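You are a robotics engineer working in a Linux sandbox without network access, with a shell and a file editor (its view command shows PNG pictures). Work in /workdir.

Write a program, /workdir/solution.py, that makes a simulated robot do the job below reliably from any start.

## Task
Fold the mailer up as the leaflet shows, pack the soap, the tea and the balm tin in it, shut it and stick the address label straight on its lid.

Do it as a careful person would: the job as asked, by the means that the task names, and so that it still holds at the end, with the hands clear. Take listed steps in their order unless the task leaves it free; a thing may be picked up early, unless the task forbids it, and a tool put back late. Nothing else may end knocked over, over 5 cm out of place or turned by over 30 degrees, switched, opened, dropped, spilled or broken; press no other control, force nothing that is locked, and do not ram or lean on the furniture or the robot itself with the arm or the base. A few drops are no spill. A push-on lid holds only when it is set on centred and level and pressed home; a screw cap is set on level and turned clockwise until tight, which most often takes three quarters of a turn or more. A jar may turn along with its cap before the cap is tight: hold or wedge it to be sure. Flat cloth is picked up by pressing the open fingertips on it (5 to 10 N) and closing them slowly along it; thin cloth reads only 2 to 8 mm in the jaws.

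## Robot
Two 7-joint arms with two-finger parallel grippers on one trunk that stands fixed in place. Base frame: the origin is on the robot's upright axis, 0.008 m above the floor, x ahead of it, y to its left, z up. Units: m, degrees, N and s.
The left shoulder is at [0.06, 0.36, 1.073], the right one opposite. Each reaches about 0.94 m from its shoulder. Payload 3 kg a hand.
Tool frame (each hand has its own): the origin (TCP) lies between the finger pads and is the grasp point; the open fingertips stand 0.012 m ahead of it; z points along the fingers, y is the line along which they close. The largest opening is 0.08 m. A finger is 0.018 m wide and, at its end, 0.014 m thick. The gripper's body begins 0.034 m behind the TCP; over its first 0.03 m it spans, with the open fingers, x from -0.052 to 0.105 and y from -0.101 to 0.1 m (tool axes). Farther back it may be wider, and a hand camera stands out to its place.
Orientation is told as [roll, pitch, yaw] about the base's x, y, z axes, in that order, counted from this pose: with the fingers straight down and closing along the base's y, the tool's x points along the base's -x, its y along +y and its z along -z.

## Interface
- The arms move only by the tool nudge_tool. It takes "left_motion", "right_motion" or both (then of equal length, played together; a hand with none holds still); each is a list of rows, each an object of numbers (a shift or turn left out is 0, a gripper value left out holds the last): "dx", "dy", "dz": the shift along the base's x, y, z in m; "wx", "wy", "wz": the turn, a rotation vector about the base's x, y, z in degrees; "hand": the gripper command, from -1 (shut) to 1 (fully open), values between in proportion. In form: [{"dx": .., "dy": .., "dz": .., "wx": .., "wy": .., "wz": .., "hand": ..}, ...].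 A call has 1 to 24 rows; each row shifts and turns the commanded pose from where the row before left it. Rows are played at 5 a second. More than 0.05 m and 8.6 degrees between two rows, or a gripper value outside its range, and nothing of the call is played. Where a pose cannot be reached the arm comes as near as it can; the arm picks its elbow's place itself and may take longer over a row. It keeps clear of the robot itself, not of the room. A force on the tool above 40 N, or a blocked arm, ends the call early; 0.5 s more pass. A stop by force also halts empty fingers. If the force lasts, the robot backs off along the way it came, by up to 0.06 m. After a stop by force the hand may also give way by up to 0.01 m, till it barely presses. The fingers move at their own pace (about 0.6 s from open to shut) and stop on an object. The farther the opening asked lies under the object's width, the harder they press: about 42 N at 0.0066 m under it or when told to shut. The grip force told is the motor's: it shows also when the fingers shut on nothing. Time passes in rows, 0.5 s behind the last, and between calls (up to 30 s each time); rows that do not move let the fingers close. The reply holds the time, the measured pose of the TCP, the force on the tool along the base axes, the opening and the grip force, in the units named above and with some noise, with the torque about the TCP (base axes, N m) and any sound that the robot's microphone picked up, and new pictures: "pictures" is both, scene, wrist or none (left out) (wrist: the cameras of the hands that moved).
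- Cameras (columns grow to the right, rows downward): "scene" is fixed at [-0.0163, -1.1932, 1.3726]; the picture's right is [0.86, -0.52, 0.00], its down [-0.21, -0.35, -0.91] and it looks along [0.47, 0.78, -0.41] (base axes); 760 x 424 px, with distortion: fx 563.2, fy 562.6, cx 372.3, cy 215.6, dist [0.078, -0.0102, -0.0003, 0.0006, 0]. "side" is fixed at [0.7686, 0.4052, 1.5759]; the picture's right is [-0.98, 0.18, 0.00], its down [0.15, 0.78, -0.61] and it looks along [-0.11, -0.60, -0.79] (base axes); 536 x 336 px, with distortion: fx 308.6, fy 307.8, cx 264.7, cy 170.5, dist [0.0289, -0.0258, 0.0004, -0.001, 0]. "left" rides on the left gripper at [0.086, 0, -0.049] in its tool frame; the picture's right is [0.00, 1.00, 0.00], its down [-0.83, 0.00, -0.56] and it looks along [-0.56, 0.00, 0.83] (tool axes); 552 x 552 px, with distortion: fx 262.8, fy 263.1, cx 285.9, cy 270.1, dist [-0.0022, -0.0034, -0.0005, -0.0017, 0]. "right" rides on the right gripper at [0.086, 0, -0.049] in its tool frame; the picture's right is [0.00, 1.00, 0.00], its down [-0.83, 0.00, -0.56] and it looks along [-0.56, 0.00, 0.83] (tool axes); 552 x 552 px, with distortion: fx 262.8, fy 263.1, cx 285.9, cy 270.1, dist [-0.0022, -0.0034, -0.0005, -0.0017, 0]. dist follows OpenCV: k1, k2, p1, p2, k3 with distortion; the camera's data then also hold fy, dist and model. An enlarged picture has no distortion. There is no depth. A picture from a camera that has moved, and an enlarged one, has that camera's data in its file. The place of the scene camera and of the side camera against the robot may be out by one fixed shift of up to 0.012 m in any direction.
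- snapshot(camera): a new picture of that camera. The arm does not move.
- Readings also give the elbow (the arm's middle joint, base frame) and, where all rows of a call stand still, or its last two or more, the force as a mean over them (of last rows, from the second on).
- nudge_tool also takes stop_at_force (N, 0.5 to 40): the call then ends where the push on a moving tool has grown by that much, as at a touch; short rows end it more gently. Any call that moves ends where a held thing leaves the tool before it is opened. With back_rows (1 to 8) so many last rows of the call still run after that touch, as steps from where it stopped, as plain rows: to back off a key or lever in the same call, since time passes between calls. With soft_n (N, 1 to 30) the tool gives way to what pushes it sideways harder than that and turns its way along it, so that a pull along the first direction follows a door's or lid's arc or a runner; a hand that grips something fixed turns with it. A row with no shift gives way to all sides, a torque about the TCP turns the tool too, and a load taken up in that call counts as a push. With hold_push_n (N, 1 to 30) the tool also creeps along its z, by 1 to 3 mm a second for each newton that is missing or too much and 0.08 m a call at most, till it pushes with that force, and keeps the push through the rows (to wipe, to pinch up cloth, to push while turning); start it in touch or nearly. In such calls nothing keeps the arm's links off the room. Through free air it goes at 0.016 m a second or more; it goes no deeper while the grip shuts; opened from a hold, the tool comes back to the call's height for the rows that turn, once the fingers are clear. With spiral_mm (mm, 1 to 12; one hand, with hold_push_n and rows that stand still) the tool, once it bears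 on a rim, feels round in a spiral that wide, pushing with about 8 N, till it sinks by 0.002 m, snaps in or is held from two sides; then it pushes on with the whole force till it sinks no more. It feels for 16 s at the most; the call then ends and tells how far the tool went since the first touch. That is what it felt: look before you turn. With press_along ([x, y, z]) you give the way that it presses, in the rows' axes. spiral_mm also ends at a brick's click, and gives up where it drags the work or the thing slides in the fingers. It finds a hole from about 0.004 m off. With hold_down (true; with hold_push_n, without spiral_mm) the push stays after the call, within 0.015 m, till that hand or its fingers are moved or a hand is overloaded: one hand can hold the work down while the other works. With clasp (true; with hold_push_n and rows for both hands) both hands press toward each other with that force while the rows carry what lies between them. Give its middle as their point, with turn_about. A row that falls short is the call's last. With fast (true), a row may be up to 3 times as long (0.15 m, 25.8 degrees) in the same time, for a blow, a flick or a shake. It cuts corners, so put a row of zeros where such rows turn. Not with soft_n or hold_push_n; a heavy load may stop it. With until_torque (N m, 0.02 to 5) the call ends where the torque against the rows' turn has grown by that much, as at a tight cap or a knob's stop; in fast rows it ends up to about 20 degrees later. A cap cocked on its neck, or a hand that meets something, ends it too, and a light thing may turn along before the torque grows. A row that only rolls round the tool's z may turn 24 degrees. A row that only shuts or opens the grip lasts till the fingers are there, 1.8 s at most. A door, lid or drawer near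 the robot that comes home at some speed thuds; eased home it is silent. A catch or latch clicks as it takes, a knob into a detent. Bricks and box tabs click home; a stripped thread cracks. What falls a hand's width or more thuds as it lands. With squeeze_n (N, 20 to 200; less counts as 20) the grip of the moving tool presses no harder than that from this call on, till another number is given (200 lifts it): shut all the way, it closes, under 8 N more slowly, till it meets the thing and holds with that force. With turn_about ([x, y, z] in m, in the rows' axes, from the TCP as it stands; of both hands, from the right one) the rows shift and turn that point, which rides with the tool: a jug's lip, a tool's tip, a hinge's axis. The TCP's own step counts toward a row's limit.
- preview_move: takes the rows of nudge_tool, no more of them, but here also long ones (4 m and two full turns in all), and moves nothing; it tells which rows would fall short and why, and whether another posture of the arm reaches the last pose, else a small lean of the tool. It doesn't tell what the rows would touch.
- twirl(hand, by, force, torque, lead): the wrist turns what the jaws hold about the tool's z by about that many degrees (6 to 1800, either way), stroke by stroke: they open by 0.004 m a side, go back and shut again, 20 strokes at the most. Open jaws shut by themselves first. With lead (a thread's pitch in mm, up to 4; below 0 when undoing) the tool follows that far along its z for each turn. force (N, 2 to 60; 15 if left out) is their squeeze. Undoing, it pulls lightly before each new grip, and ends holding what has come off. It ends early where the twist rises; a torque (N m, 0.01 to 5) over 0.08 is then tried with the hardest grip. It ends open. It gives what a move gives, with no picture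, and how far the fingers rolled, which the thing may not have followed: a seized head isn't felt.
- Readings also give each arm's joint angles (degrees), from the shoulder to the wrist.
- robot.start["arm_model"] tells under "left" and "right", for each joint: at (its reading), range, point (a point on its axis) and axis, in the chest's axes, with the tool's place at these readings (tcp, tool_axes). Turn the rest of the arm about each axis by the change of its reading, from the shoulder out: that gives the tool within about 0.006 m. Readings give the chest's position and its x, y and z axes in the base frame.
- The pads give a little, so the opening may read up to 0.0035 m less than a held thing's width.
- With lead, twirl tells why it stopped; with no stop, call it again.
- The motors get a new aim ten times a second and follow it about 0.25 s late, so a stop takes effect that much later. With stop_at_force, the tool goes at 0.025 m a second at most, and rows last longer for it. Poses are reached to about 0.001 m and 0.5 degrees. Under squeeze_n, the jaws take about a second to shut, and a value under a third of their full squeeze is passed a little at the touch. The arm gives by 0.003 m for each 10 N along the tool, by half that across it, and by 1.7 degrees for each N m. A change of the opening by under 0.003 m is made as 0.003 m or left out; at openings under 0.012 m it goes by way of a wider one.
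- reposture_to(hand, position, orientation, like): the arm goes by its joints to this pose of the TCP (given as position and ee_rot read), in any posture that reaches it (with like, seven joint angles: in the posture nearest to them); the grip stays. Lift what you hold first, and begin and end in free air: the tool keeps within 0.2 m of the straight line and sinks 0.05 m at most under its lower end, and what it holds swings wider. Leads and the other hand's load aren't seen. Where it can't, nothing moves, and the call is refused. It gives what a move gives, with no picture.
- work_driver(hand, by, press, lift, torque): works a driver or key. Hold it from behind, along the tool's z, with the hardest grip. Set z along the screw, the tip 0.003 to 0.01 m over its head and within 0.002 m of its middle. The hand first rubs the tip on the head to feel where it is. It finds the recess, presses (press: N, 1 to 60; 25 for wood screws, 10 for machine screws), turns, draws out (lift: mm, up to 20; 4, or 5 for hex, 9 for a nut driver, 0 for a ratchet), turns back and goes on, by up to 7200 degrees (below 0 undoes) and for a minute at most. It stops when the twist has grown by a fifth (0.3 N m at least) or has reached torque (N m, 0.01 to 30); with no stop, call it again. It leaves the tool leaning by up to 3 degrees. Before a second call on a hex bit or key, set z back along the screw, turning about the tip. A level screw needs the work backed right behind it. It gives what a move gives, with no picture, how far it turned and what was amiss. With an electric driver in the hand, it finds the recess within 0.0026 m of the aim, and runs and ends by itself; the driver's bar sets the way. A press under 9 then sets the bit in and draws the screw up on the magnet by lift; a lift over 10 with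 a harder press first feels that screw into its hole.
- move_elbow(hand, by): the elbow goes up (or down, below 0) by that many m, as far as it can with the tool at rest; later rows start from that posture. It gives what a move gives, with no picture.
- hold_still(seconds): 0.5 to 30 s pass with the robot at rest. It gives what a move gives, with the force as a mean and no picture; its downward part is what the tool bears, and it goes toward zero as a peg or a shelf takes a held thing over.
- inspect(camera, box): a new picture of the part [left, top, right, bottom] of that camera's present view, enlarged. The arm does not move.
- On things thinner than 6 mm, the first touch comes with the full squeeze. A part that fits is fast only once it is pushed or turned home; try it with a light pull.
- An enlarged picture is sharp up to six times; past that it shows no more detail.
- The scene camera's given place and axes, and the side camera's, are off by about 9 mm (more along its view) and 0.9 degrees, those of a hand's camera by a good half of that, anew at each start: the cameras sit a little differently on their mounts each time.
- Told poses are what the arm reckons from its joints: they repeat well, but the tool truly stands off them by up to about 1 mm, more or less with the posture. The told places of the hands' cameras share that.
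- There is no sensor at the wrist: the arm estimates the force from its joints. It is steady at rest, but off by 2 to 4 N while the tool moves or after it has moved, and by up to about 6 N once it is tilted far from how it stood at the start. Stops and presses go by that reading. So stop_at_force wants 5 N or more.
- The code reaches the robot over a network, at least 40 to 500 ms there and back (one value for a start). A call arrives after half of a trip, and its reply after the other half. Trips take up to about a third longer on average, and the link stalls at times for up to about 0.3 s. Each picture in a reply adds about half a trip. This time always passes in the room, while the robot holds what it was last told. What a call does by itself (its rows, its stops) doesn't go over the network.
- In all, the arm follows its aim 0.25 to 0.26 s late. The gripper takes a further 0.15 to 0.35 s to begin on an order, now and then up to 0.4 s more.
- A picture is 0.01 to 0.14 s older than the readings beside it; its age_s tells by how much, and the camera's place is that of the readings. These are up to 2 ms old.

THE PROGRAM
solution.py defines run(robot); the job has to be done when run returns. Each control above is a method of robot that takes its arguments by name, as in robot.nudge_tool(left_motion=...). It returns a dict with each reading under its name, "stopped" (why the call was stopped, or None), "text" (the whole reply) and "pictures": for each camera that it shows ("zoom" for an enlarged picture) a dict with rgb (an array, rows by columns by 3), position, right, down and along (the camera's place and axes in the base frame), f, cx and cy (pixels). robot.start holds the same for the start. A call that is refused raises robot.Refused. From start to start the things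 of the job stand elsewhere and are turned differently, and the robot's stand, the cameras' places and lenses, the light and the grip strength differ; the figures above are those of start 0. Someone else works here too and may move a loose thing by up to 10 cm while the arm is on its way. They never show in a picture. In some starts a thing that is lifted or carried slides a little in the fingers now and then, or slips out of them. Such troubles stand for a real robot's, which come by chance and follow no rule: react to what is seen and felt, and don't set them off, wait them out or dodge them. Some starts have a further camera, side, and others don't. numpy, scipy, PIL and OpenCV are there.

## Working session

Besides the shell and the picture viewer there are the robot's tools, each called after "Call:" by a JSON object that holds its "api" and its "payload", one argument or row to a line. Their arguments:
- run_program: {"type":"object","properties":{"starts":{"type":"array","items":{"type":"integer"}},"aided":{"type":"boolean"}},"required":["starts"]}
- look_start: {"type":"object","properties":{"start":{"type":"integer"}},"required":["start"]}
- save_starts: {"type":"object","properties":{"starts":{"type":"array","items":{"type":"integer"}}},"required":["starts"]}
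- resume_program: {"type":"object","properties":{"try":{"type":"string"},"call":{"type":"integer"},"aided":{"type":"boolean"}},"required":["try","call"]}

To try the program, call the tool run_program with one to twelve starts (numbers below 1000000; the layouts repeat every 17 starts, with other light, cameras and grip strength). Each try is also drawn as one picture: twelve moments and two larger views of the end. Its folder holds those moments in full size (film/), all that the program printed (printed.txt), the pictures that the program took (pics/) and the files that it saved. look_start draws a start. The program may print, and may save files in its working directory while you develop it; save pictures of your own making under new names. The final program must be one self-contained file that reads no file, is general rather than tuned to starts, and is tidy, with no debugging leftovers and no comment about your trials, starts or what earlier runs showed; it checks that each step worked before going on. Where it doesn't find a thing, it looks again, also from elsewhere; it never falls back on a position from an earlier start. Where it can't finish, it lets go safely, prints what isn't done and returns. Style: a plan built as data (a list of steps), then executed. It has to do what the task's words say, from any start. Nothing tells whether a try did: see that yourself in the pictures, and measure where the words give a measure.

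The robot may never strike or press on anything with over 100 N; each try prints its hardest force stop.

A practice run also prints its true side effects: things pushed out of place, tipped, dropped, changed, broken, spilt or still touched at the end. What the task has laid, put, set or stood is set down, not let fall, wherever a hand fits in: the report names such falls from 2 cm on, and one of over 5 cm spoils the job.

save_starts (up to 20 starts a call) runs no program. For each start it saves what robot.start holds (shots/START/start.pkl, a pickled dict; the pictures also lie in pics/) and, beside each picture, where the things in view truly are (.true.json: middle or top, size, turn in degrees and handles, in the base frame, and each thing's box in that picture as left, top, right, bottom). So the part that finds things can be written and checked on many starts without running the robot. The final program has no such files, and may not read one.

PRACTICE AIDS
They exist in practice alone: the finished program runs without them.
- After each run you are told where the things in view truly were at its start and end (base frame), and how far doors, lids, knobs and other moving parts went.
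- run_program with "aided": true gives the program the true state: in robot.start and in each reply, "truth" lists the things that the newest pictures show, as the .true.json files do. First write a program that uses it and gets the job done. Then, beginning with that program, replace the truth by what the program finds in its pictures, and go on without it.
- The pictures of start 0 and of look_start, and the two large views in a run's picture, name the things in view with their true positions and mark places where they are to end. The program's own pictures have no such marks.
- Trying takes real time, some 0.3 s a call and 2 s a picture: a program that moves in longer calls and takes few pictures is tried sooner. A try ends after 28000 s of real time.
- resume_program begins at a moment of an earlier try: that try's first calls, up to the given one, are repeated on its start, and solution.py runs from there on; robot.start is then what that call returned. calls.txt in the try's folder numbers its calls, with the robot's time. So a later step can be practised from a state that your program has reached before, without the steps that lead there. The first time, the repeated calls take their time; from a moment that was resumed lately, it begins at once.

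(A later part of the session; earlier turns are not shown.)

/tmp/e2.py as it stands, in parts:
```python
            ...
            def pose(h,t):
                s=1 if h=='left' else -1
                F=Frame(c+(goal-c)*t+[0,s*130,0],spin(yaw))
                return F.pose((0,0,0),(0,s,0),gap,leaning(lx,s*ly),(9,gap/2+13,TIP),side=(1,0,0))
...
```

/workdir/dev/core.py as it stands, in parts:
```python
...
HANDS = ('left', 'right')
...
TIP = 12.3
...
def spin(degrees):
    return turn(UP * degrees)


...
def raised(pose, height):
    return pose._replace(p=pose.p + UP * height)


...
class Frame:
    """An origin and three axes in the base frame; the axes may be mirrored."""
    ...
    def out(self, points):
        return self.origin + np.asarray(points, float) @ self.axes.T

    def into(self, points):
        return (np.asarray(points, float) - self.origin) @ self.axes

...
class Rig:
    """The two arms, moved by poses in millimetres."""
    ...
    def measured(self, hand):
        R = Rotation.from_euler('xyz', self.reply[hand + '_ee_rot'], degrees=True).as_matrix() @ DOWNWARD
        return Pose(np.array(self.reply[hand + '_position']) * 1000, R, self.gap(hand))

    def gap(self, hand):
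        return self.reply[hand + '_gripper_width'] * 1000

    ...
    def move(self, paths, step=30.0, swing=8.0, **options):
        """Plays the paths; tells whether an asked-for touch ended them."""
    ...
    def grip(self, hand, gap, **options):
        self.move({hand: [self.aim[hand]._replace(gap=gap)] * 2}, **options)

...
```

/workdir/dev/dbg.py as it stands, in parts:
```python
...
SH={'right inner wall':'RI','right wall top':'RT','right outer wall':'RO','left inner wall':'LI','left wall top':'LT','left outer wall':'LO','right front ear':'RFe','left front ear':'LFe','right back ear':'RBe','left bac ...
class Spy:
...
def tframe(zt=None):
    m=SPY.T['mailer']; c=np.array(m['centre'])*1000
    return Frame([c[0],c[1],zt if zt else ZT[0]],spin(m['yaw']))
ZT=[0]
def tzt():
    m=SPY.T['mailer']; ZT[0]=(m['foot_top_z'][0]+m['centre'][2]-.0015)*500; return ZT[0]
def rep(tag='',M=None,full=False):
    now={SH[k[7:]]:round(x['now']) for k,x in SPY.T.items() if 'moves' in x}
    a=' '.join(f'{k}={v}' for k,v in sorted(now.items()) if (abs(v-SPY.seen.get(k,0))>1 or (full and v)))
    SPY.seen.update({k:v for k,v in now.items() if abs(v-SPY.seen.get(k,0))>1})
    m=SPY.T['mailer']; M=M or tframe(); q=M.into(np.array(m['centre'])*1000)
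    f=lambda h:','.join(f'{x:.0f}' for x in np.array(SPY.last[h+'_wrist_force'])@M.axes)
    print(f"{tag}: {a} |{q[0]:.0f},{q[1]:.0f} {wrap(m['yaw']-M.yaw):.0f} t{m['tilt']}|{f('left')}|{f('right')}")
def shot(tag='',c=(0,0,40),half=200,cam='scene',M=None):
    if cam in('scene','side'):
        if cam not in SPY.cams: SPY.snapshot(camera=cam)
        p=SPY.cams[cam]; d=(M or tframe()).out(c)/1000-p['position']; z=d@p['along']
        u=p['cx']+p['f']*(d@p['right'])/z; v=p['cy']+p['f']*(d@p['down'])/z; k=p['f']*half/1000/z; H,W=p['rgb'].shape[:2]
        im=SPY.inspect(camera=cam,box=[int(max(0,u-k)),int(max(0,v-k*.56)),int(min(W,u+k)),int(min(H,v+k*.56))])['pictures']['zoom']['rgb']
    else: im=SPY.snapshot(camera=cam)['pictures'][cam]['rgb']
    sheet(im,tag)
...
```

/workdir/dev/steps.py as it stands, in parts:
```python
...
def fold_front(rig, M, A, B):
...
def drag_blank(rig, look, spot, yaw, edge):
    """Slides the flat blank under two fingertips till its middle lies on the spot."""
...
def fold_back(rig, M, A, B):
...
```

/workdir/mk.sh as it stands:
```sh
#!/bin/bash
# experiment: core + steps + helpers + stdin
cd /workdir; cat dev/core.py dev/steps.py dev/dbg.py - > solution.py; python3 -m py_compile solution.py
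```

View /workdir/runs/054_start15/sheet.png

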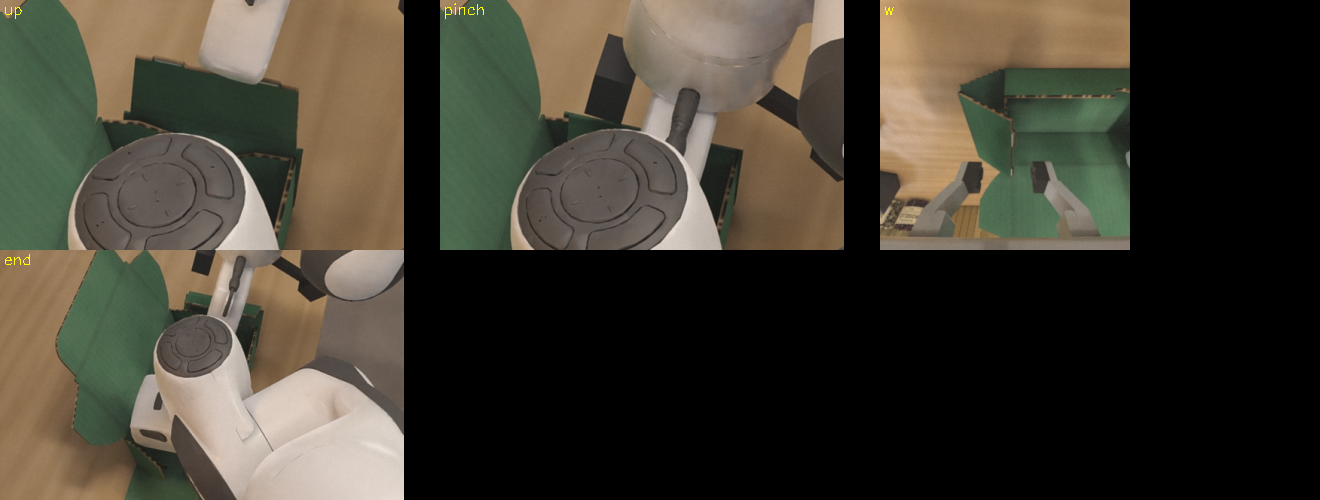

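View /workdir/runs/054_start15/film.png

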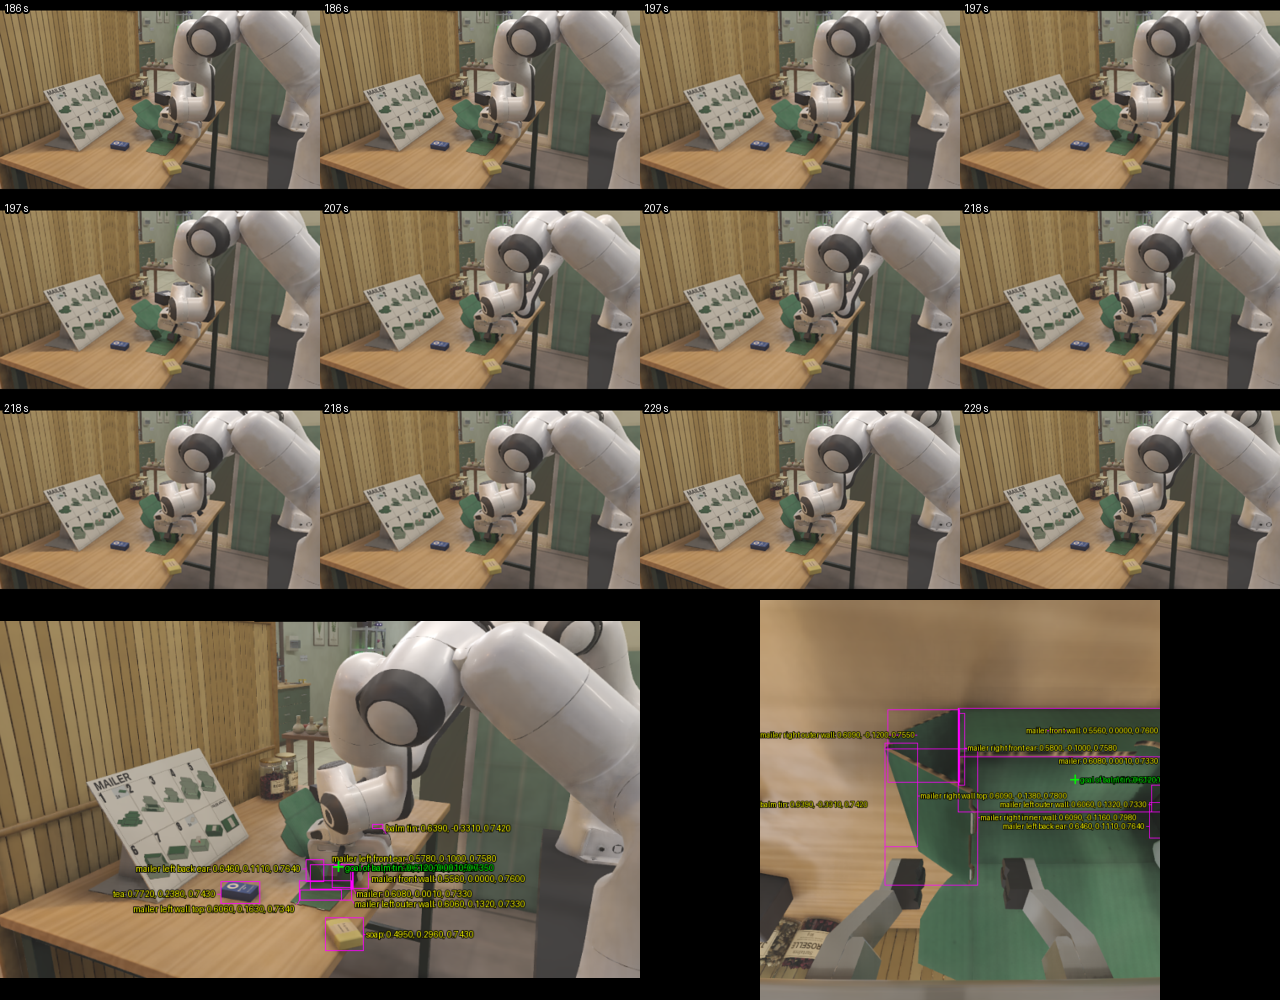

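```bash
cd /workdir && for r in 046 047 048 052; do echo "== $r"; sed -n '/^def run(robot)/,$p' runs/${r}_start15/solution.py; tail -22 runs/${r}_start15/printed.txt | cut -c1-170; head -3 runs/${r}_start15/calls.txt | cut -c1-150; done
```

```text
== 046
def run(robot):
    rig=Rig(Spy(robot)); ZT[0]=731.6
    for h in HANDS: rig.aim[h]=rig.aim[h]._replace(gap=0)
    M=tframe(); hand='left'
    for _ in range(8):
        rig.reply = rig.robot.hold_still(seconds=3); rep(rig.gap(hand), M); print([l for l in rig.reply['text'].split('\n') if not l.startswith(('left','right','time','chest'))])
    print(SPY.n)
    rig.grip(hand, 40); rep('open', M,True)
    rig.move({hand: raised(rig.aim[hand], 70)}); rep('open', M,True)
    shot('w', cam=hand); shot('s', M=M, c=(0, 0, 60), half=200, cam='side');shot('s', M=M, c=(0, 0, 60), half=200)
10.9: B=78 F=90 LBe=90 LFe=90 LI=123 LO=90 LT=52 |2,-0 0 t0|-0,-0,4|-2,0,7
[]
9.799999999999999: LT=54 |2,-0 0 t0|-1,-0,3|-1,1,7
[]
9.0: B=80 LI=121 LT=58 |2,-0 0 t0|-1,-1,3|-2,-0,8
[]
9.0:  |2,-0 0 t0|-1,1,0|-0,1,7
[]
9.0: LT=60 |2,-0 0 t0|-2,-2,5|-0,-0,7
[]
9.0:  |2,-0 0 t0|-0,0,0|1,0,7
[]
9.0:  |2,-0 0 t0|-0,-1,3|0,-0,7
[]
9.0:  |3,-0 0 t0|-0,-1,2|0,1,5
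[]
8
open: B=80 F=90 LBe=89 LFe=90 LI=107 LO=89 LT=49 LW=-1 RFe=-1 |2,-0 0 t0|2,1,1|0,0,7
open: B=74 F=90 LBe=86 LFe=90 LI=73 LO=52 LT=31 LW=-1 RFe=-1 |2,-0 0 t0|1,0,1|0,0,6
1 4.0 s nudge_tool
2 5.5 s nudge_tool
3 11.0 s nudge_tool
== 047
def run(robot):
    rig=Rig(Spy(robot)); ZT[0]=731.6
    for h in HANDS: rig.aim[h]=rig.aim[h]._replace(gap=0)
    M=tframe(); hand='left'
    P=lambda w,gap: M.pose((-99.2,-8,w),(0,-1,0),gap)
    rig.move({hand:P(24,0)}); rig.grip(hand,12.5); rep(rig.gap(hand),M,True)
    for w in (16,12,8,4,0,-3):
        rig.move({hand:P(w,12.5)},step=3); rep(f'{w} {M.into(rig.measured(hand).p)[2]-TIP:.1f}',M)
    for _ in range(3):
        rig.reply = rig.robot.hold_still(seconds=5); rep(rig.gap(hand), M)
    rig.grip(hand,0); rep(rig.gap(hand),M)
    print(SPY.n)
    rig.grip(hand, 40); rep('open', M,True)
    rig.move({hand: raised(rig.aim[hand], 90)}); rep('open', M,True)
    shot('w', cam=hand); shot('s', M=M, c=(0, 0, 60), half=200, cam='side');shot('s', M=M, c=(0, 0, 60), half=200)
12.6: B=80 F=90 LBe=90 LFe=90 LI=119 LO=90 LT=54 LW=-1 RFe=-1 |0,1 -1 t0|-1,0,-0|2,1,5
16 16.2:  |0,1 -1 t0|-1,1,4|2,-0,6
12 15.1: LT=57 |0,1 -1 t0|-2,-1,11|1,0,5
8 14.6: LI=113 LT=62 |0,1 -1 t0|-4,-3,20|1,0,6
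4 14.7: LI=110 LT=64 |0,1 -1 t0|-4,-4,25|1,1,5
0 14.3: LI=106 LT=68 |0,1 -1 t0|-5,-8,34|1,2,3
  >>8 stopped in row 1 (left hand): the force on the tool passed its limit at 42 N (the readings are from after the stop); the commanded
Traceback (most recent call last):
  File "solution.py", line 525, in run
    rig.move({hand:P(w,12.5)},step=3); rep(f'{w} {M.into(rig.measured(hand).p)[2]-TIP:.1f}',M)
    ~~~~~~~~^^^^^^^^^^^^^^^^^^^^^^^^^
  File "solution.py", line 151, in move
    raise Trouble(self.reply['stopped'])
<run_path>.Trouble: stopped in row 1 (left hand): the force on the tool passed its limit at 42 N (the readings are from after the stop); the commanded pose is now the mea
1 4.0 s nudge_tool
2 5.5 s nudge_tool
3 11.0 s nudge_tool
== 048
def run(robot):
    rig=Rig(Spy(robot)); ZT[0]=731.6
    M=tframe(); fold_back(rig,M,'left','right'); rep('end',M,True); print(SPY.n)
  >>4 stopped in row 5 (right hand): the force on the tool passed its limit at 41 N (the readings are from after the stop); the commande
Traceback (most recent call last):
  File "solution.py", line 520, in run
    M=tframe(); fold_back(rig,M,'left','right'); rep('end',M,True); print(SPY.n)
                ~~~~~~~~~^^^^^^^^^^^^^^^^^^^^^^
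  File "solution.py", line 297, in fold_back
    press_on(rig, B, hold, 11)
    ~~~~~~~~^^^^^^^^^^^^^^^^^^
  File "solution.py", line 198, in press_on
    if rig.bear(hand, pose, -UP, depth) is None:
       ~~~~~~~~^^^^^^^^^^^^^^^^^^^^^^^^
  File "solution.py", line 165, in bear
    self.move({hand: pose._replace(p=pose.p + way * depth)}, step=4)
    ~~~~~~~~~^^^^^^^^^^^^^^^^^^^^^^^^^^^^^^^^^^^^^^^^^^^^^^^^^^^^^^^
  File "solution.py", line 151, in move
    raise Trouble(self.reply['stopped'])
<run_path>.Trouble: stopped in row 5 (right hand): the force on the tool passed its limit at 41 N (the readings are from after the stop); the commanded pose is now the me
1 4.0 s nudge_tool
2 5.5 s nudge_tool
3 11.0 s nudge_tool
== 052
def run(robot):
    rig=Rig(Spy(robot)); ZT[0]=731.6
    M=tframe()
    rig.move({'left':rig.aim['left']._replace(p=rig.aim['left'].p+(0,110,0))})
    N=Frame([600,0,ZT[0]],spin(-90))
    rig.travel('left',N.pose((-300,-50,200),(0,-1,0),76),ZT[0]+200)
    take_wall(rig,M,'right',70)
    rig.move({'right':[wall_hold(Frame(M.origin+(N.origin-M.origin)*t,spin(M.yaw+wrap(N.yaw-M.yaw)*t)),1,70,0) for t in np.linspace(0,1,13)[1:]]})
    M=N
    brace_wall(rig,M,'right'); rep('braced',M); print(SPY.n)
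    fold_ear(rig,M,'left',-1,85)
    fold_ear(rig,M,'left',1,70)
    rig.travel('left',N.pose((-250,-50,130),(0,-1,0),76),ZT[0]+80)
    leave_wall(rig,M,'right')
    rig.travel('right',N.pose((250,-50,130),(0,-1,0),76),ZT[0]+130)
    rep('left',M); M=tframe()
    take_wall(rig,M,'left'); brace_wall(rig,M,'left')
    fold_ear(rig,M,'right',-1,85)
    fold_ear(rig,M,'right',1,62)
    rig.travel('right',N.pose((250,-50,130),(0,-1,0),76),ZT[0]+80); print(SPY.n)
    lift_side(rig,M,'right'); print(SPY.n)
    rep('end',M,True); shot('end',M=M,half=250,c=(0,0,60),cam='side')
at ear: LW=-2 |-1,3 0 t0|-1,2,2|1,-4,15
60 f-/LBe -1x37: LBe=44 |0,4 -1 t0|-11,4,8|2,-3,15
in: LBe=158 |2,4 -1 t0|-2,-1,0|3,-4,14
rest: LBe=81 |2,4 -1 t0|-1,1,1|3,-3,14
left: B=59 F=70 |0,2 0 t0|0,2,1|-1,-2,1
gap 2.9 20.7
at ear: F=85 |1,-0 0 t0|-2,-2,15|0,-0,2
60 f+/RFe -1x10: RFe=57 |0,1 0 t0|-2,-1,14|3,-1,1
in: RFe=172 |1,-1 -1 t0|-3,-2,15|1,3,-1
rest: RFe=89 |1,-0 -1 t0|-2,-1,15|-0,-0,-1
at ear: RW=-2 |1,-0 0 t0|-2,-1,15|0,0,1
60 f+/RBe -1x44: RBe=35 |-1,2 1 t0|-3,-1,15|8,-1,10
in: RBe=170 |-1,2 1 t0|-4,-2,16|-0,-2,0
rest: RBe=88 |-1,1 1 t0|-4,-2,15|-1,0,-1
33
lifted: B=57 F=54 |-1,-1 0 t12|0,1,0|0,-0,-0
under:  |-4,0 1 t11|-6,-1,1|9,2,-1
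down: F=85 RI=4 RO=2 RT=4 |-3,1 0 t0|-11,-5,15|9,2,0
up: RBe=92 RFe=100 RI=13 RO=91 RT=17 |-1,2 0 t0|-6,-2,14|3,0,0
rest: RFe=89 RI=0 RO=31 RT=2 |-1,2 0 t0|-6,-1,14|-1,-1,1
40
end: B=57 F=84 LBe=81 LFe=91 LW=-1 Lid=-18 RBe=92 RFe=89 RO=31 RT=2 RW=-2 Tk=1 |-1,2 0 t0|-6,-1,14|-1,-1,1
1 4.0 s nudge_tool
2 5.5 s nudge_tool
3 11.0 s nudge_tool
```

```bash
cd /workdir && ls runs | tr '\n' ' '; grep -E "^(F2|F|rest|over)" runs/03[0-9]*/printed.txt | cut -c1-120 | head -40; sed -n '/^def run(robot)/,$p' runs/045_start15/solution.py; tail -3 runs/045_start15/calls.txt;  tail -14 runs/046_start15/calls.txt
```

```text
002_start1 003_start1 004_start1 005_start1 006_start1 007_start1 008_start1 009_start1 010_start1 011_start1 012_start1 013_start1 014_start1 015_start1 016_start1 017_start1 018_start1 019_start15 020_start1 021_start1 022_start14 022_start18 022_start2 023_start1 024_start1 025_start15 026_start15 027_start15 028_start15 029_start15 030_start15 031_start15 032_start2 032_start24 032_start46 033_start15 034_start15 035_start15 036_start15 037_start15 038_start15 039_start15 040_start15 041_start15 042_start15 043_start15 044_start15 045_start15 046_start15 047_start15 048_start15 049_start15 050_start15 051_start15 052_start15 053_start15 054_start15 runs/030_start15/printed.txt:rest: F=79 LFe=-10 RFe=-10 |3,2 1 t0|-1,5,21|0,2,-1
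runs/031_start15/printed.txt:F1: F=30 LO=1 RO=1 |0,0 0 t0|-2,4,18|0,1,1
runs/031_start15/printed.txt:F2: F=140 LFe=-8 RFe=-8 |0,0 0 t0|-1,3,20|-3,-9,10
runs/031_start15/printed.txt:F: F=71 LFe=-1 RFe=-1 |0,0 0 t10|2,1,2|-0,1,-1
runs/035_start15/printed.txt:F1: F=29 RO=1 |0,0 0 t0|-4,4,24|-0,-0,1
runs/035_start15/printed.txt:F2: F=138 LFe=-6 LO=0 RFe=-6 |0,0 0 t0|-6,3,26|-3,-7,10
runs/035_start15/printed.txt:F: F=70 LFe=-1 RFe=-1 |0,0 0 t3|1,3,0|1,0,-1
runs/036_start15/printed.txt:rest: B=24 Lid=-1 Tk=1 |0,-1 0 t0|4,0,3|-5,-4,22
runs/037_start15/printed.txt:rest: B=28 Lid=-2 Tk=1 |0,0 0 t0|2,1,2|-4,-2,21
runs/038_start15/printed.txt:rest: B=74 LBe=-18 Lid=-18 RBe=-5 |0,-1 0 t0|-0,1,2|-4,-3,22
runs/039_start15/printed.txt:rest: LFe=90 |-1,0 1 t0|2,3,1|1,-4,13
def run(robot):
    rig=Rig(Spy(robot)); ZT[0]=731.6; rig.aim['right']=rig.aim['right']._replace(gap=0,p=rig.aim['right'].p-UP*5.5)
    M=tframe()
    raise_back(rig,M,'left')
    lift_side(rig,M,'left'); print(SPY.n)
    roll_side(rig,M,'left'); rep('end',M,True)
102 200.9 s nudge_tool
103 202.2 s nudge_tool
104 202.3 s snapshot
102 205.9 s hold_still
103 209.5 s hold_still
104 213.2 s hold_still
105 216.9 s hold_still
106 220.5 s hold_still
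107 224.2 s hold_still
108 227.8 s hold_still
109 229.9 s nudge_tool
110 231.2 s nudge_tool
111 231.4 s snapshot
112 231.7 s snapshot
113 231.9 s inspect
114 232.2 s snapshot
115 232.4 s inspect
```

```bash
cd /workdir && cat > /tmp/e.py <<'EOF'
def fine(*names):
    return ' '.join(f"{n}={x['now']:.1f}" for k,x in SPY.T.items() if 'moves' in x for n in [SH[k[7:]]] if n in names)
def run(robot):
    rig=Rig(Spy(robot)); ZT[0]=731.6
    for h in HANDS: rig.aim[h]=rig.aim[h]._replace(gap=0)
    M=tframe(); hand='left'
    P=lambda w,gap,du=0,dv=0: M.pose((-99.2+du,-8+dv,w),(0,-1,0),gap)
    rig.move({hand:P(24,0)}); rig.grip(hand,12.5); rep(rig.gap(hand),M,True)
    rig.move({hand:P(6,12.5)},step=3); rep(f'{M.into(rig.measured(hand).p)[2]-TIP:.1f}',M)
    for _ in range(5):
        rig.move({hand:[P(6,12.5,d) for d in (4,4,-4,-4,4,4,-4,-4,0)]},step=4); rep(fine('B','LT','LI','LO'), M)
    rig.grip(hand,0); rep(rig.gap(hand),M)
    print(SPY.n)
    rig.grip(hand, 40); rep('open', M,True)
    rig.move({hand: raised(rig.aim[hand], 90)}); rep('open', M,True)
    shot('w', cam=hand); shot('s', M=M, c=(0, 0, 60), half=200, cam='side');shot('s', M=M, c=(0, 0, 60), half=200)
EOF
./mk.sh < /tmp/e.py
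```

```text
(no output)
```

Call:
{"api": "resume_program", "payload": {
  "try": "046_start15",
  "call": 108,
  "aided": true
}}

```text
start 15: the program ran to its end; ended at 255 s after 16 calls; force stops 0; side effects: order box front is still touched; picture: runs/055_start15/film.png
truly, at the start (base frame, m): mailer middle [0.647, -0.155, 0.733], turned -1.0 degrees; soap middle [0.563, 0.153, 0.743], turned -77.0 degrees; mailer inside top [0.648, -0.151, 0.735], turned -1.0 degrees; tea middle [0.764, 0.209, 0.743], turned -60.0 degrees; balm tin middle [0.639, -0.331, 0.742], turned 17.0 degrees; address label middle [0.814, -0.453, 0.807], turned -118.0 degrees; mailer left front ear middle [0.524, -0.232, 0.733], turned to -0.0 degrees (shut 90.0, open 0.0); mailer left inner wall middle [0.455, -0.153, 0.733], turned to -0.0 degrees (shut 90.0, open 0.0); mailer left wall top middle [0.486, -0.153, 0.733], turned to -0.0 degrees (shut 90.0, open 0.0); mailer left outer wall middle [0.516, -0.153, 0.733], turned to -0.0 degrees (shut 90.0, open 0.0); mailer left lid wing middle [0.538, 0.005, 0.733], turned to 0.0 degrees (shut 90.0, open 0.0); mailer left back ear middle [0.526, -0.075, 0.733], turned to 0.0 degrees (shut 90.0, open 0.0); mailer front wall middle [0.646, -0.235, 0.733], turned to -0.0 degrees (shut 90.0, open 0.0); mailer tuck flap middle [0.651, 0.078, 0.733], turned to -0.0 degrees (shut 90.0, open 0.0); mailer lid middle [0.65, 0.003, 0.733], turned to -0.0 degrees (shut 90.0, open 0.0); mailer back wall middle [0.649, -0.075, 0.733], turned to -0.0 degrees (shut 90.0, open 0.0)
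truly, at the end (base frame, m): mailer middle [0.603, 0.0, 0.733], turned -90.0 degrees; soap middle [0.495, 0.296, 0.743], turned -45.0 degrees; mailer inside top [0.607, 0.0, 0.735], turned -90.0 degrees; tea middle [0.772, 0.238, 0.743], turned -84.0 degrees; balm tin middle [0.639, -0.331, 0.742], turned 17.0 degrees; address label middle [0.814, -0.453, 0.807], turned -118.0 degrees; mailer left inner wall middle [0.604, 0.111, 0.791], turned to 73.0 degrees (shut 90.0, open 0.0); mailer front wall middle [0.55, 0.001, 0.76], turned to 89.9 degrees (shut 90.0, open 0.0); mailer right front ear middle [0.549, -0.122, 0.759], turned to -0.8 degrees (shut 90.0, open 0.0); mailer left wall top middle [0.604, 0.137, 0.78], turned to 39.3 degrees (shut 90.0, open 0.0); mailer left front ear middle [0.574, 0.1, 0.759], turned to 89.6 degrees (shut 90.0, open 0.0); mailer left outer wall middle [0.604, 0.121, 0.755], turned to 52.1 degrees (shut 90.0, open 0.0); mailer left back ear middle [0.641, 0.102, 0.764], turned to 85.2 degrees (shut 90.0, open 0.0); mailer right outer wall middle [0.602, -0.131, 0.733], turned to 0.5 degrees (shut 90.0, open 0.0); mailer left lid wing middle [0.7, 0.112, 0.829], turned to -1.4 degrees (shut 90.0, open 0.0); mailer right wall top middle [0.602, -0.162, 0.734], turned to -0.0 degrees (shut 90.0, open 0.0)
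truly, parts that move: mailer left front ear turns from 90 (shut) to 0 (open) degrees: -0 at the start, -6.3 to 172 on the way, 89.6 at the end; mailer left inner wall turns from 90 (shut) to 0 (open) degrees: -0 at the start, -0.2 to 123.3 on the way, 73 at the end; mailer left wall top turns from 90 (shut) to 0 (open) degrees: -0 at the start, -0 to 70.4 on the way, 39.3 at the end; mailer left outer wall turns from 90 (shut) to 0 (open) degrees: -0 at the start, -0 to 90.5 on the way, 52.1 at the end; mailer left lid wing turns from 90 (shut) to 0 (open) degrees: 0 at the start, -3.4 to 0.1 on the way, -1.4 at the end; mailer left back ear turns from 90 (shut) to 0 (open) degrees: 0 at the start, -18.3 to 164.5 on the way, 85.2 at the end; mailer front wall turns from 90 (shut) to 0 (open) degrees: -0 at the start, -0 to 138.5 on the way, 89.9 at the end; mailer tuck flap turns from 90 (shut) to 0 (open) degrees: -0 at the start, -0 to 2.9 on the way, 1.4 at the end
12.6: B=80 F=90 LBe=90 LFe=90 LI=119 LO=90 LT=54 LW=-1 RFe=-1 |0,1 -1 t0|-1,0,0|2,0,6
14.8: LI=112 LT=62 |0,1 -1 t0|-4,-4,22|1,1,5
LI=108.7 LO=89.7 LT=66.3 B=81.2: LI=109 LT=66 |0,1 -1 t0|-4,-3,20|2,1,5
LI=104.8 LO=89.5 LT=70.3 B=81.6: B=82 LI=105 LT=70 |0,1 -1 t0|-4,-2,19|1,1,4
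LI=104.7 LO=89.5 LT=70.3 B=81.6:  |0,1 -1 t0|-3,-2,19|2,1,3
LI=104.6 LO=89.5 LT=70.3 B=81.6:  |0,1 -1 t0|-3,-2,18|2,1,3
LI=104.6 LO=89.5 LT=70.4 B=81.6:  |0,1 -1 t0|-2,-2,18|2,1,3
12.5:  |0,1 -1 t0|-3,-2,17|2,1,5
9
open: B=79 F=90 LBe=89 LFe=90 LI=100 LO=89 LT=60 LW=-1 RFe=-1 |0,1 0 t0|-1,3,-2|2,1,4
open: B=74 F=90 LBe=85 LFe=90 LI=73 LO=52 LT=39 LW=-1 RFe=-1 |0,0 0 t0|-1,2,0|2,0,5
```

```bash
cd /workdir && cat >> dev/dbg.py <<'EOF'
def fine(*names):
    return ' '.join(f"{n}={x['now']:.1f}" for k,x in SPY.T.items() if 'moves' in x for n in [SH[k[7:]]] if n in names)
EOF
cat > /tmp/e.py <<'EOF'
def run(robot):
    rig=Rig(Spy(robot)); ZT[0]=731.6
    for h in HANDS: rig.aim[h]=rig.aim[h]._replace(gap=0)
    M=Frame([603,0,ZT[0]],spin(-89.5)); hand='left'
    p0=rig.aim[hand]
    print(M.into(p0.p))
    for d in (9,12,14):
        rig.move({hand:[raised(p0,-d)]*5}); rep(f'{rig.gap(hand)} {rig.reply["left_finger_force"]} {M.into(rig.measured(hand).p)[2]-TIP:.1f} '+fine('B','LT','LI','LO'),M)
    for _ in range(3):
        rig.move({hand:[raised(p0,-14)._replace(p=p0.p+(0,d,-14)) for d in (3,3,-3,-3,3,3,-3,-3,0)]},step=4); rep(f'{rig.gap(hand)} '+fine('B','LT','LI','LO'), M)
    print(SPY.n)
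    rig.grip(hand, 40); rep('open', M,True)
    rig.move({hand: raised(rig.aim[hand], 90)}); rep('open', M,True)
    shot('w', cam=hand); shot('s', M=M, c=(0, 0, 60), half=200, cam='side');shot('s', M=M, c=(0, 0, 60), half=200)
EOF
./mk.sh < /tmp/e.py
```

```text
(no output)
```

Call:
{"api": "resume_program", "payload": {
  "try": "055_start15",
  "call": 117,
  "aided": true
}}

```text
start 15: the program crashed; ended at 251 s after 1 calls; force stops 1, the hardest at 46 N; side effects: order box front is still touched; order box left side is still touched; order box left inner is still touched; order box left roll is still touched; picture: runs/056_start15/film.png
truly, at the start (base frame, m): mailer middle [0.647, -0.155, 0.733], turned -1.0 degrees; soap middle [0.563, 0.153, 0.743], turned -77.0 degrees; mailer inside top [0.648, -0.151, 0.735], turned -1.0 degrees; tea middle [0.764, 0.209, 0.743], turned -60.0 degrees; balm tin middle [0.639, -0.331, 0.742], turned 17.0 degrees; address label middle [0.814, -0.453, 0.807], turned -118.0 degrees; mailer left front ear middle [0.524, -0.232, 0.733], turned to -0.0 degrees (shut 90.0, open 0.0); mailer left inner wall middle [0.455, -0.153, 0.733], turned to -0.0 degrees (shut 90.0, open 0.0); mailer left wall top middle [0.486, -0.153, 0.733], turned to -0.0 degrees (shut 90.0, open 0.0); mailer left outer wall middle [0.516, -0.153, 0.733], turned to -0.0 degrees (shut 90.0, open 0.0); mailer left lid wing middle [0.538, 0.005, 0.733], turned to 0.0 degrees (shut 90.0, open 0.0); mailer left back ear middle [0.526, -0.075, 0.733], turned to 0.0 degrees (shut 90.0, open 0.0); mailer front wall middle [0.646, -0.235, 0.733], turned to -0.0 degrees (shut 90.0, open 0.0); mailer tuck flap middle [0.651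, 0.078, 0.733], turned to -0.0 degrees (shut 90.0, open 0.0); mailer lid middle [0.65, 0.003, 0.733], turned to -0.0 degrees (shut 90.0, open 0.0); mailer back wall middle [0.649, -0.075, 0.733], turned to -0.0 degrees (shut 90.0, open 0.0)
truly, at the end (base frame, m): mailer middle [0.605, -0.001, 0.733], turned -91.0 degrees; soap middle [0.495, 0.296, 0.743], turned -45.0 degrees; mailer inside top [0.609, -0.001, 0.735], turned -91.0 degrees; tea middle [0.772, 0.238, 0.743], turned -84.0 degrees; balm tin middle [0.639, -0.331, 0.742], turned 17.0 degrees; address label middle [0.814, -0.453, 0.807], turned -118.0 degrees; mailer left outer wall middle [0.606, 0.102, 0.761], turned to 90.3 degrees (shut 90.0, open 0.0); mailer left inner wall middle [0.606, 0.096, 0.764], turned to 111.6 degrees (shut 90.0, open 0.0); mailer left front ear middle [0.576, 0.099, 0.76], turned to 89.7 degrees (shut 90.0, open 0.0); mailer left wall top middle [0.606, 0.099, 0.789], turned to 68.4 degrees (shut 90.0, open 0.0); mailer left back ear middle [0.639, 0.099, 0.762], turned to 89.7 degrees (shut 90.0, open 0.0); mailer front wall middle [0.552, -0.001, 0.76], turned to 89.5 degrees (shut 90.0, open 0.0); mailer right front ear middle [0.551, -0.123, 0.759], turned to -0.8 degrees (shut 90.0, open 0.0); mailer right outer wall middle [0.604, -0.132, 0.733], turned to 0.5 degrees (shut 90.0, open 0.0); mailer back wall middle [0.661, -0.001, 0.761], turned to 81.7 degrees (shut 90.0, open 0.0); mailer left lid wing middle [0.69, 0.11, 0.833], turned to -1.4 degrees (shut 90.0, open 0.0)
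truly, parts that move: mailer left front ear turns from 90 (shut) to 0 (open) degrees: -0 at the start, -0 to 89.9 on the way, 89.7 at the end; mailer left inner wall turns from 90 (shut) to 0 (open) degrees: -0 at the start, -0 to 119.6 on the way, 111.6 at the end; mailer left wall top turns from 90 (shut) to 0 (open) degrees: -0 at the start, -0 to 70.4 on the way, 68.4 at the end; mailer left outer wall turns from 90 (shut) to 0 (open) degrees: -0 at the start, -0 to 90.5 on the way, 90.3 at the end; mailer left lid wing turns from 90 (shut) to 0 (open) degrees: 0 at the start, -1.4 to 0 on the way, -1.4 at the end; mailer left back ear turns from 90 (shut) to 0 (open) degrees: 0 at the start, 0 to 90 on the way, 89.7 at the end; mailer front wall turns from 90 (shut) to 0 (open) degrees: -0 at the start, -0 to 89.8 on the way, 89.5 at the end; mailer tuck flap turns from 90 (shut) to 0 (open) degrees: -0 at the start, -0 to -0 on the way, -0 at the end
[-98.9  -5.7  26.5]
  >>1 stopped in row 3 (left hand): the force on the tool passed its limit at 46 N (the readings are from after the stop); the commanded
Traceback (most recent call last):
  File "solution.py", line 532, in run
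    rig.move({hand:[raised(p0,-d)]*5}); rep(f'{rig.gap(hand)} {rig.reply["left_finger_force"]} {M.into(rig.measured(hand).p)[2]-TIP:.1f} '+fine('B','LT','LI','LO'),M)
    ~~~~~~~~^^^^^^^^^^^^^^^^^^^^^^^^^^
  File "solution.py", line 151, in move
    raise Trouble(self.reply['stopped'])
<run_path>.Trouble: stopped in row 3 (left hand): the force on the tool passed its limit at 46 N (the readings are from after the stop); the commanded pose is now the measured one
```

```bash
cd /workdir
for r in 032_start2 035_start15 051_start15; do echo "== $r"; sed -n '/^def stepwise/,$p;/^def run(robot)/,$p' runs/${r}/solution.py | uniq | tail -32; tail -12 runs/${r}/printed.txt | cut -c1-170; done
```

```text
== 032_start2
def run(robot):
    rig=Rig(Spy(robot)); zt=tzt()
    def drag(shift,rot,lean,lag,step):
        M=tframe(); c=M.out((0,45,3)); a0=-rot/2
        def pose(h,t):
            s=1 if h=='left' else -1
            F=Frame(c+np.array([*shift,0])*t,spin(a0+rot*t))
            return F.pose((0,s*75,0),(0,s,0),0,leaning(0,s*lean),(9,0,TIP))
        rig.move({h:rig.way_over(h,rig.aim[h],raised(pose(h,0),12),zt+60) for h in HANDS})
        rig.move({h:raised(pose(h,0),-lag) for h in HANDS},step=4)
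        rig.move({h:[raised(pose(h,t),-lag) for t in np.linspace(0,1,9)[1:]] for h in HANDS},step=step)
        f=[round(rig.force(h)[2]) for h in HANDS]
        rig.move({h:raised(pose(h,1),15) for h in HANDS},step=8)
        N=tframe(); print(shift,rot,'lean',lean,'lag',lag,'step',step,f,(N.out((0,45,3))-c)[:2],round(wrap(N.yaw-M.yaw)))
    drag((0,40),0,15,4,8); drag((0,-40),0,15,4,20); drag((0,0),20,15,4,8); drag((0,0),-20,15,7,8); drag((-30,0),0,15,2,8); drag((30,0),0,0,4,8)
  File "<frozen runpy>", line 88, in _run_code
  File "solution.py", line 312, in run
    drag((0,40),0,15,4,8); drag((0,-40),0,15,4,20); drag((0,0),20,15,4,8); drag((0,0),-20,15,7,8); drag((-30,0),0,15,2,8); drag((30,0),0,0,4,8)
    ~~~~^^^^^^^^^^^^^^^^^
  File "solution.py", line 308, in drag
    rig.move({h:[raised(pose(h,t),-lag) for t in np.linspace(0,1,9)[1:]] for h in HANDS},step=step)
    ~~~~~~~~^^^^^^^^^^^^^^^^^^^^^^^^^^^^^^^^^^^^^^^^^^^^^^^^^^^^^^^^^^^^^^^^^^^^^^^^^^^^^^^^^^^^^^^
  File "solution.py", line 151, in move
    raise Trouble(self.reply['stopped'])
<run_path>.Trouble: stopped in row 8 (right hand): the force on the tool passed its limit at 43 N (the readings are from after the stop); the commanded pose is now the me
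== 035_start15
def run(robot):
    rig=Rig(Spy(robot)); zt=tzt()
    drag_blank(rig,tframe,np.array([605,70]),0,500); print('call',SPY.n)
    fold_front(rig,tframe(),'left','right'); print('call',SPY.n)
    M=tframe(); fold_back(rig,M,'left','right'); rep('end',M,True); print(SPY.n); shot('end',M=M,half=350,c=(0,0,100))
let go: B=29 F=74 Lid=83 |-4,-41 -12 t0|-0,4,-0|1,-0,-0
away: B=19 F=70 Lid=43 Tk=2 |-63,-142 -31 t0|2,2,-0|-0,1,0
124:  |-66,-146 -33 t0|1,2,-0|-1,1,0
136:  |-88,-161 -39 t5|-1,3,3|-1,0,0
148:  |-105,-185 -41 t15|1,2,1|-1,0,0
154: Lid=36 RW=-2 |-105,-210 -35 t18|2,1,3|-1,0,0
130:  |-105,-210 -35 t17|1,1,2|-1,0,0
106:  |-105,-210 -35 t17|2,1,-1|-0,0,-1
82:  |-105,-210 -35 t17|2,-1,-0|-0,-0,-1
58:  |-105,-210 -35 t17|3,0,1|-0,-0,-0
end: B=18 F=70 LFe=-1 Lid=36 RFe=-1 RW=-2 Tk=1 |-105,-210 -35 t17|2,1,-0|-0,-0,-0
48
== 051_start15
def run(robot):
    rig=Rig(Spy(robot)); ZT[0]=731.6
    M=tframe(); A,B='left','right'; zt=ZT[0]
    H = M.sub((0, -52.5, 1.5), (0, -1, 0), (1, 0, 0))
    def push(angle,firm=1):
        give=firm*np.interp(angle,(60,130,140,150),(0,4,7,11))
        return H.pose((50 * cos(angle) + (1.5-give) * sin(angle), 0, 50 * sin(angle) - (1.5-give) * cos(angle)), (1, 0, 0), 50, leaning(np.interp(angle,(140,160),(30,20))), (-8.5, 0, TIP))
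    rig.travel(B,push(50),zt+120)
    rig.travel(A,raised(flat_hold(M,0,49,29),15),zt+120); press_on(rig,A,flat_hold(M,0,49,29),10)
    rig.move({B:[push(a) for a in range(60,141,10)]}); rep(140,M)
    stepwise(rig,B,[push(a) for a in (150,155,160,163)],M); print(apart(rig.measured(A), rig.measured(B)))
    rig.move({B:[push(a,.4) for a in range(160,59,-10)]}); rep('rest',M,True)
    rig.move({hand: raised(rig.aim[hand], 120) for hand in HANDS})
    M=tframe(); fold_back(rig,M,A,B); M=tframe()
    rig.move({'left':rig.aim['left']._replace(p=rig.aim['left'].p+(0,110,0))})
    N=Frame([600,0,ZT[0]],spin(-90))
    rig.travel('left',N.pose((-300,-50,200),(0,-1,0),76),ZT[0]+200)
    take_wall(rig,M,'right',78); rep('taken',M)
    rig.move({'right':[wall_hold(Frame(M.origin+(N.origin-M.origin)*t,spin(M.yaw+wrap(N.yaw-M.yaw)*t)),1,78,0) for t in np.linspace(0,1,13)[1:]]})
    M=N
    brace_wall(rig,M,'right'); rep('braced',M); print(SPY.n)
    fold_ear(rig,M,'left',-1,90,-50)
    fold_ear(rig,M,'left',1,70)
    rig.travel('left',N.pose((-250,-50,130),(0,-1,0),76),ZT[0]+80)
    leave_wall(rig,M,'right',83)
    rig.travel('right',N.pose((250,-50,130),(0,-1,0),76),ZT[0]+130)
    rep('left',M); M=tframe()
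    take_wall(rig,M,'left',83); brace_wall(rig,M,'left')
    fold_ear(rig,M,'right',-1,90,-50)
    fold_ear(rig,M,'right',1,66)
    rig.travel('right',N.pose((250,-50,130),(0,-1,0),76),ZT[0]+80)
    rep('end',M,True); print(SPY.n); shot('end',M=M,half=250,c=(0,0,60))
  File "<frozen runpy>", line 88, in _run_code
  File "solution.py", line 529, in run
    stepwise(rig,B,[push(a) for a in (150,155,160,163)],M); print(apart(rig.measured(A), rig.measured(B)))
    ~~~~~~~~^^^^^^^^^^^^^^^^^^^^^^^^^^^^^^^^^^^^^^^^^^^^^^
  File "solution.py", line 517, in stepwise
    try: rig.move({hand:p},**k)
         ~~~~~~~~^^^^^^^^^^^^^^
  File "solution.py", line 151, in move
    raise Trouble(self.reply['stopped'])
<run_path>.Trouble: stopped in row 1 (left hand): the force on the tool passed its limit at 63 N (the readings are from after the stop); the commanded pose is now the mea
```

```bash
cd /workdir && cat > /tmp/e.py <<'EOF'
def run(robot):
    rig=Rig(Spy(robot)); zt=tzt(); c=tframe().out((0,50,0))
    try:
        drag_blank(rig,tframe,np.array([np.clip(c[0]-40,450,640),70]),0,min(500,c[0]-150)); print('call',SPY.n)
        fold_front(rig,tframe(),'left','right'); print('call',SPY.n)
        M=tframe(); fold_back(rig,M,'left','right'); rep('end',M,True); print(SPY.n)
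    except Trouble as e: print('TROUBLE',str(e)[:80]); rep('end',None,True)
EOF
./mk.sh < /tmp/e.py
```

```text
(no output)
```

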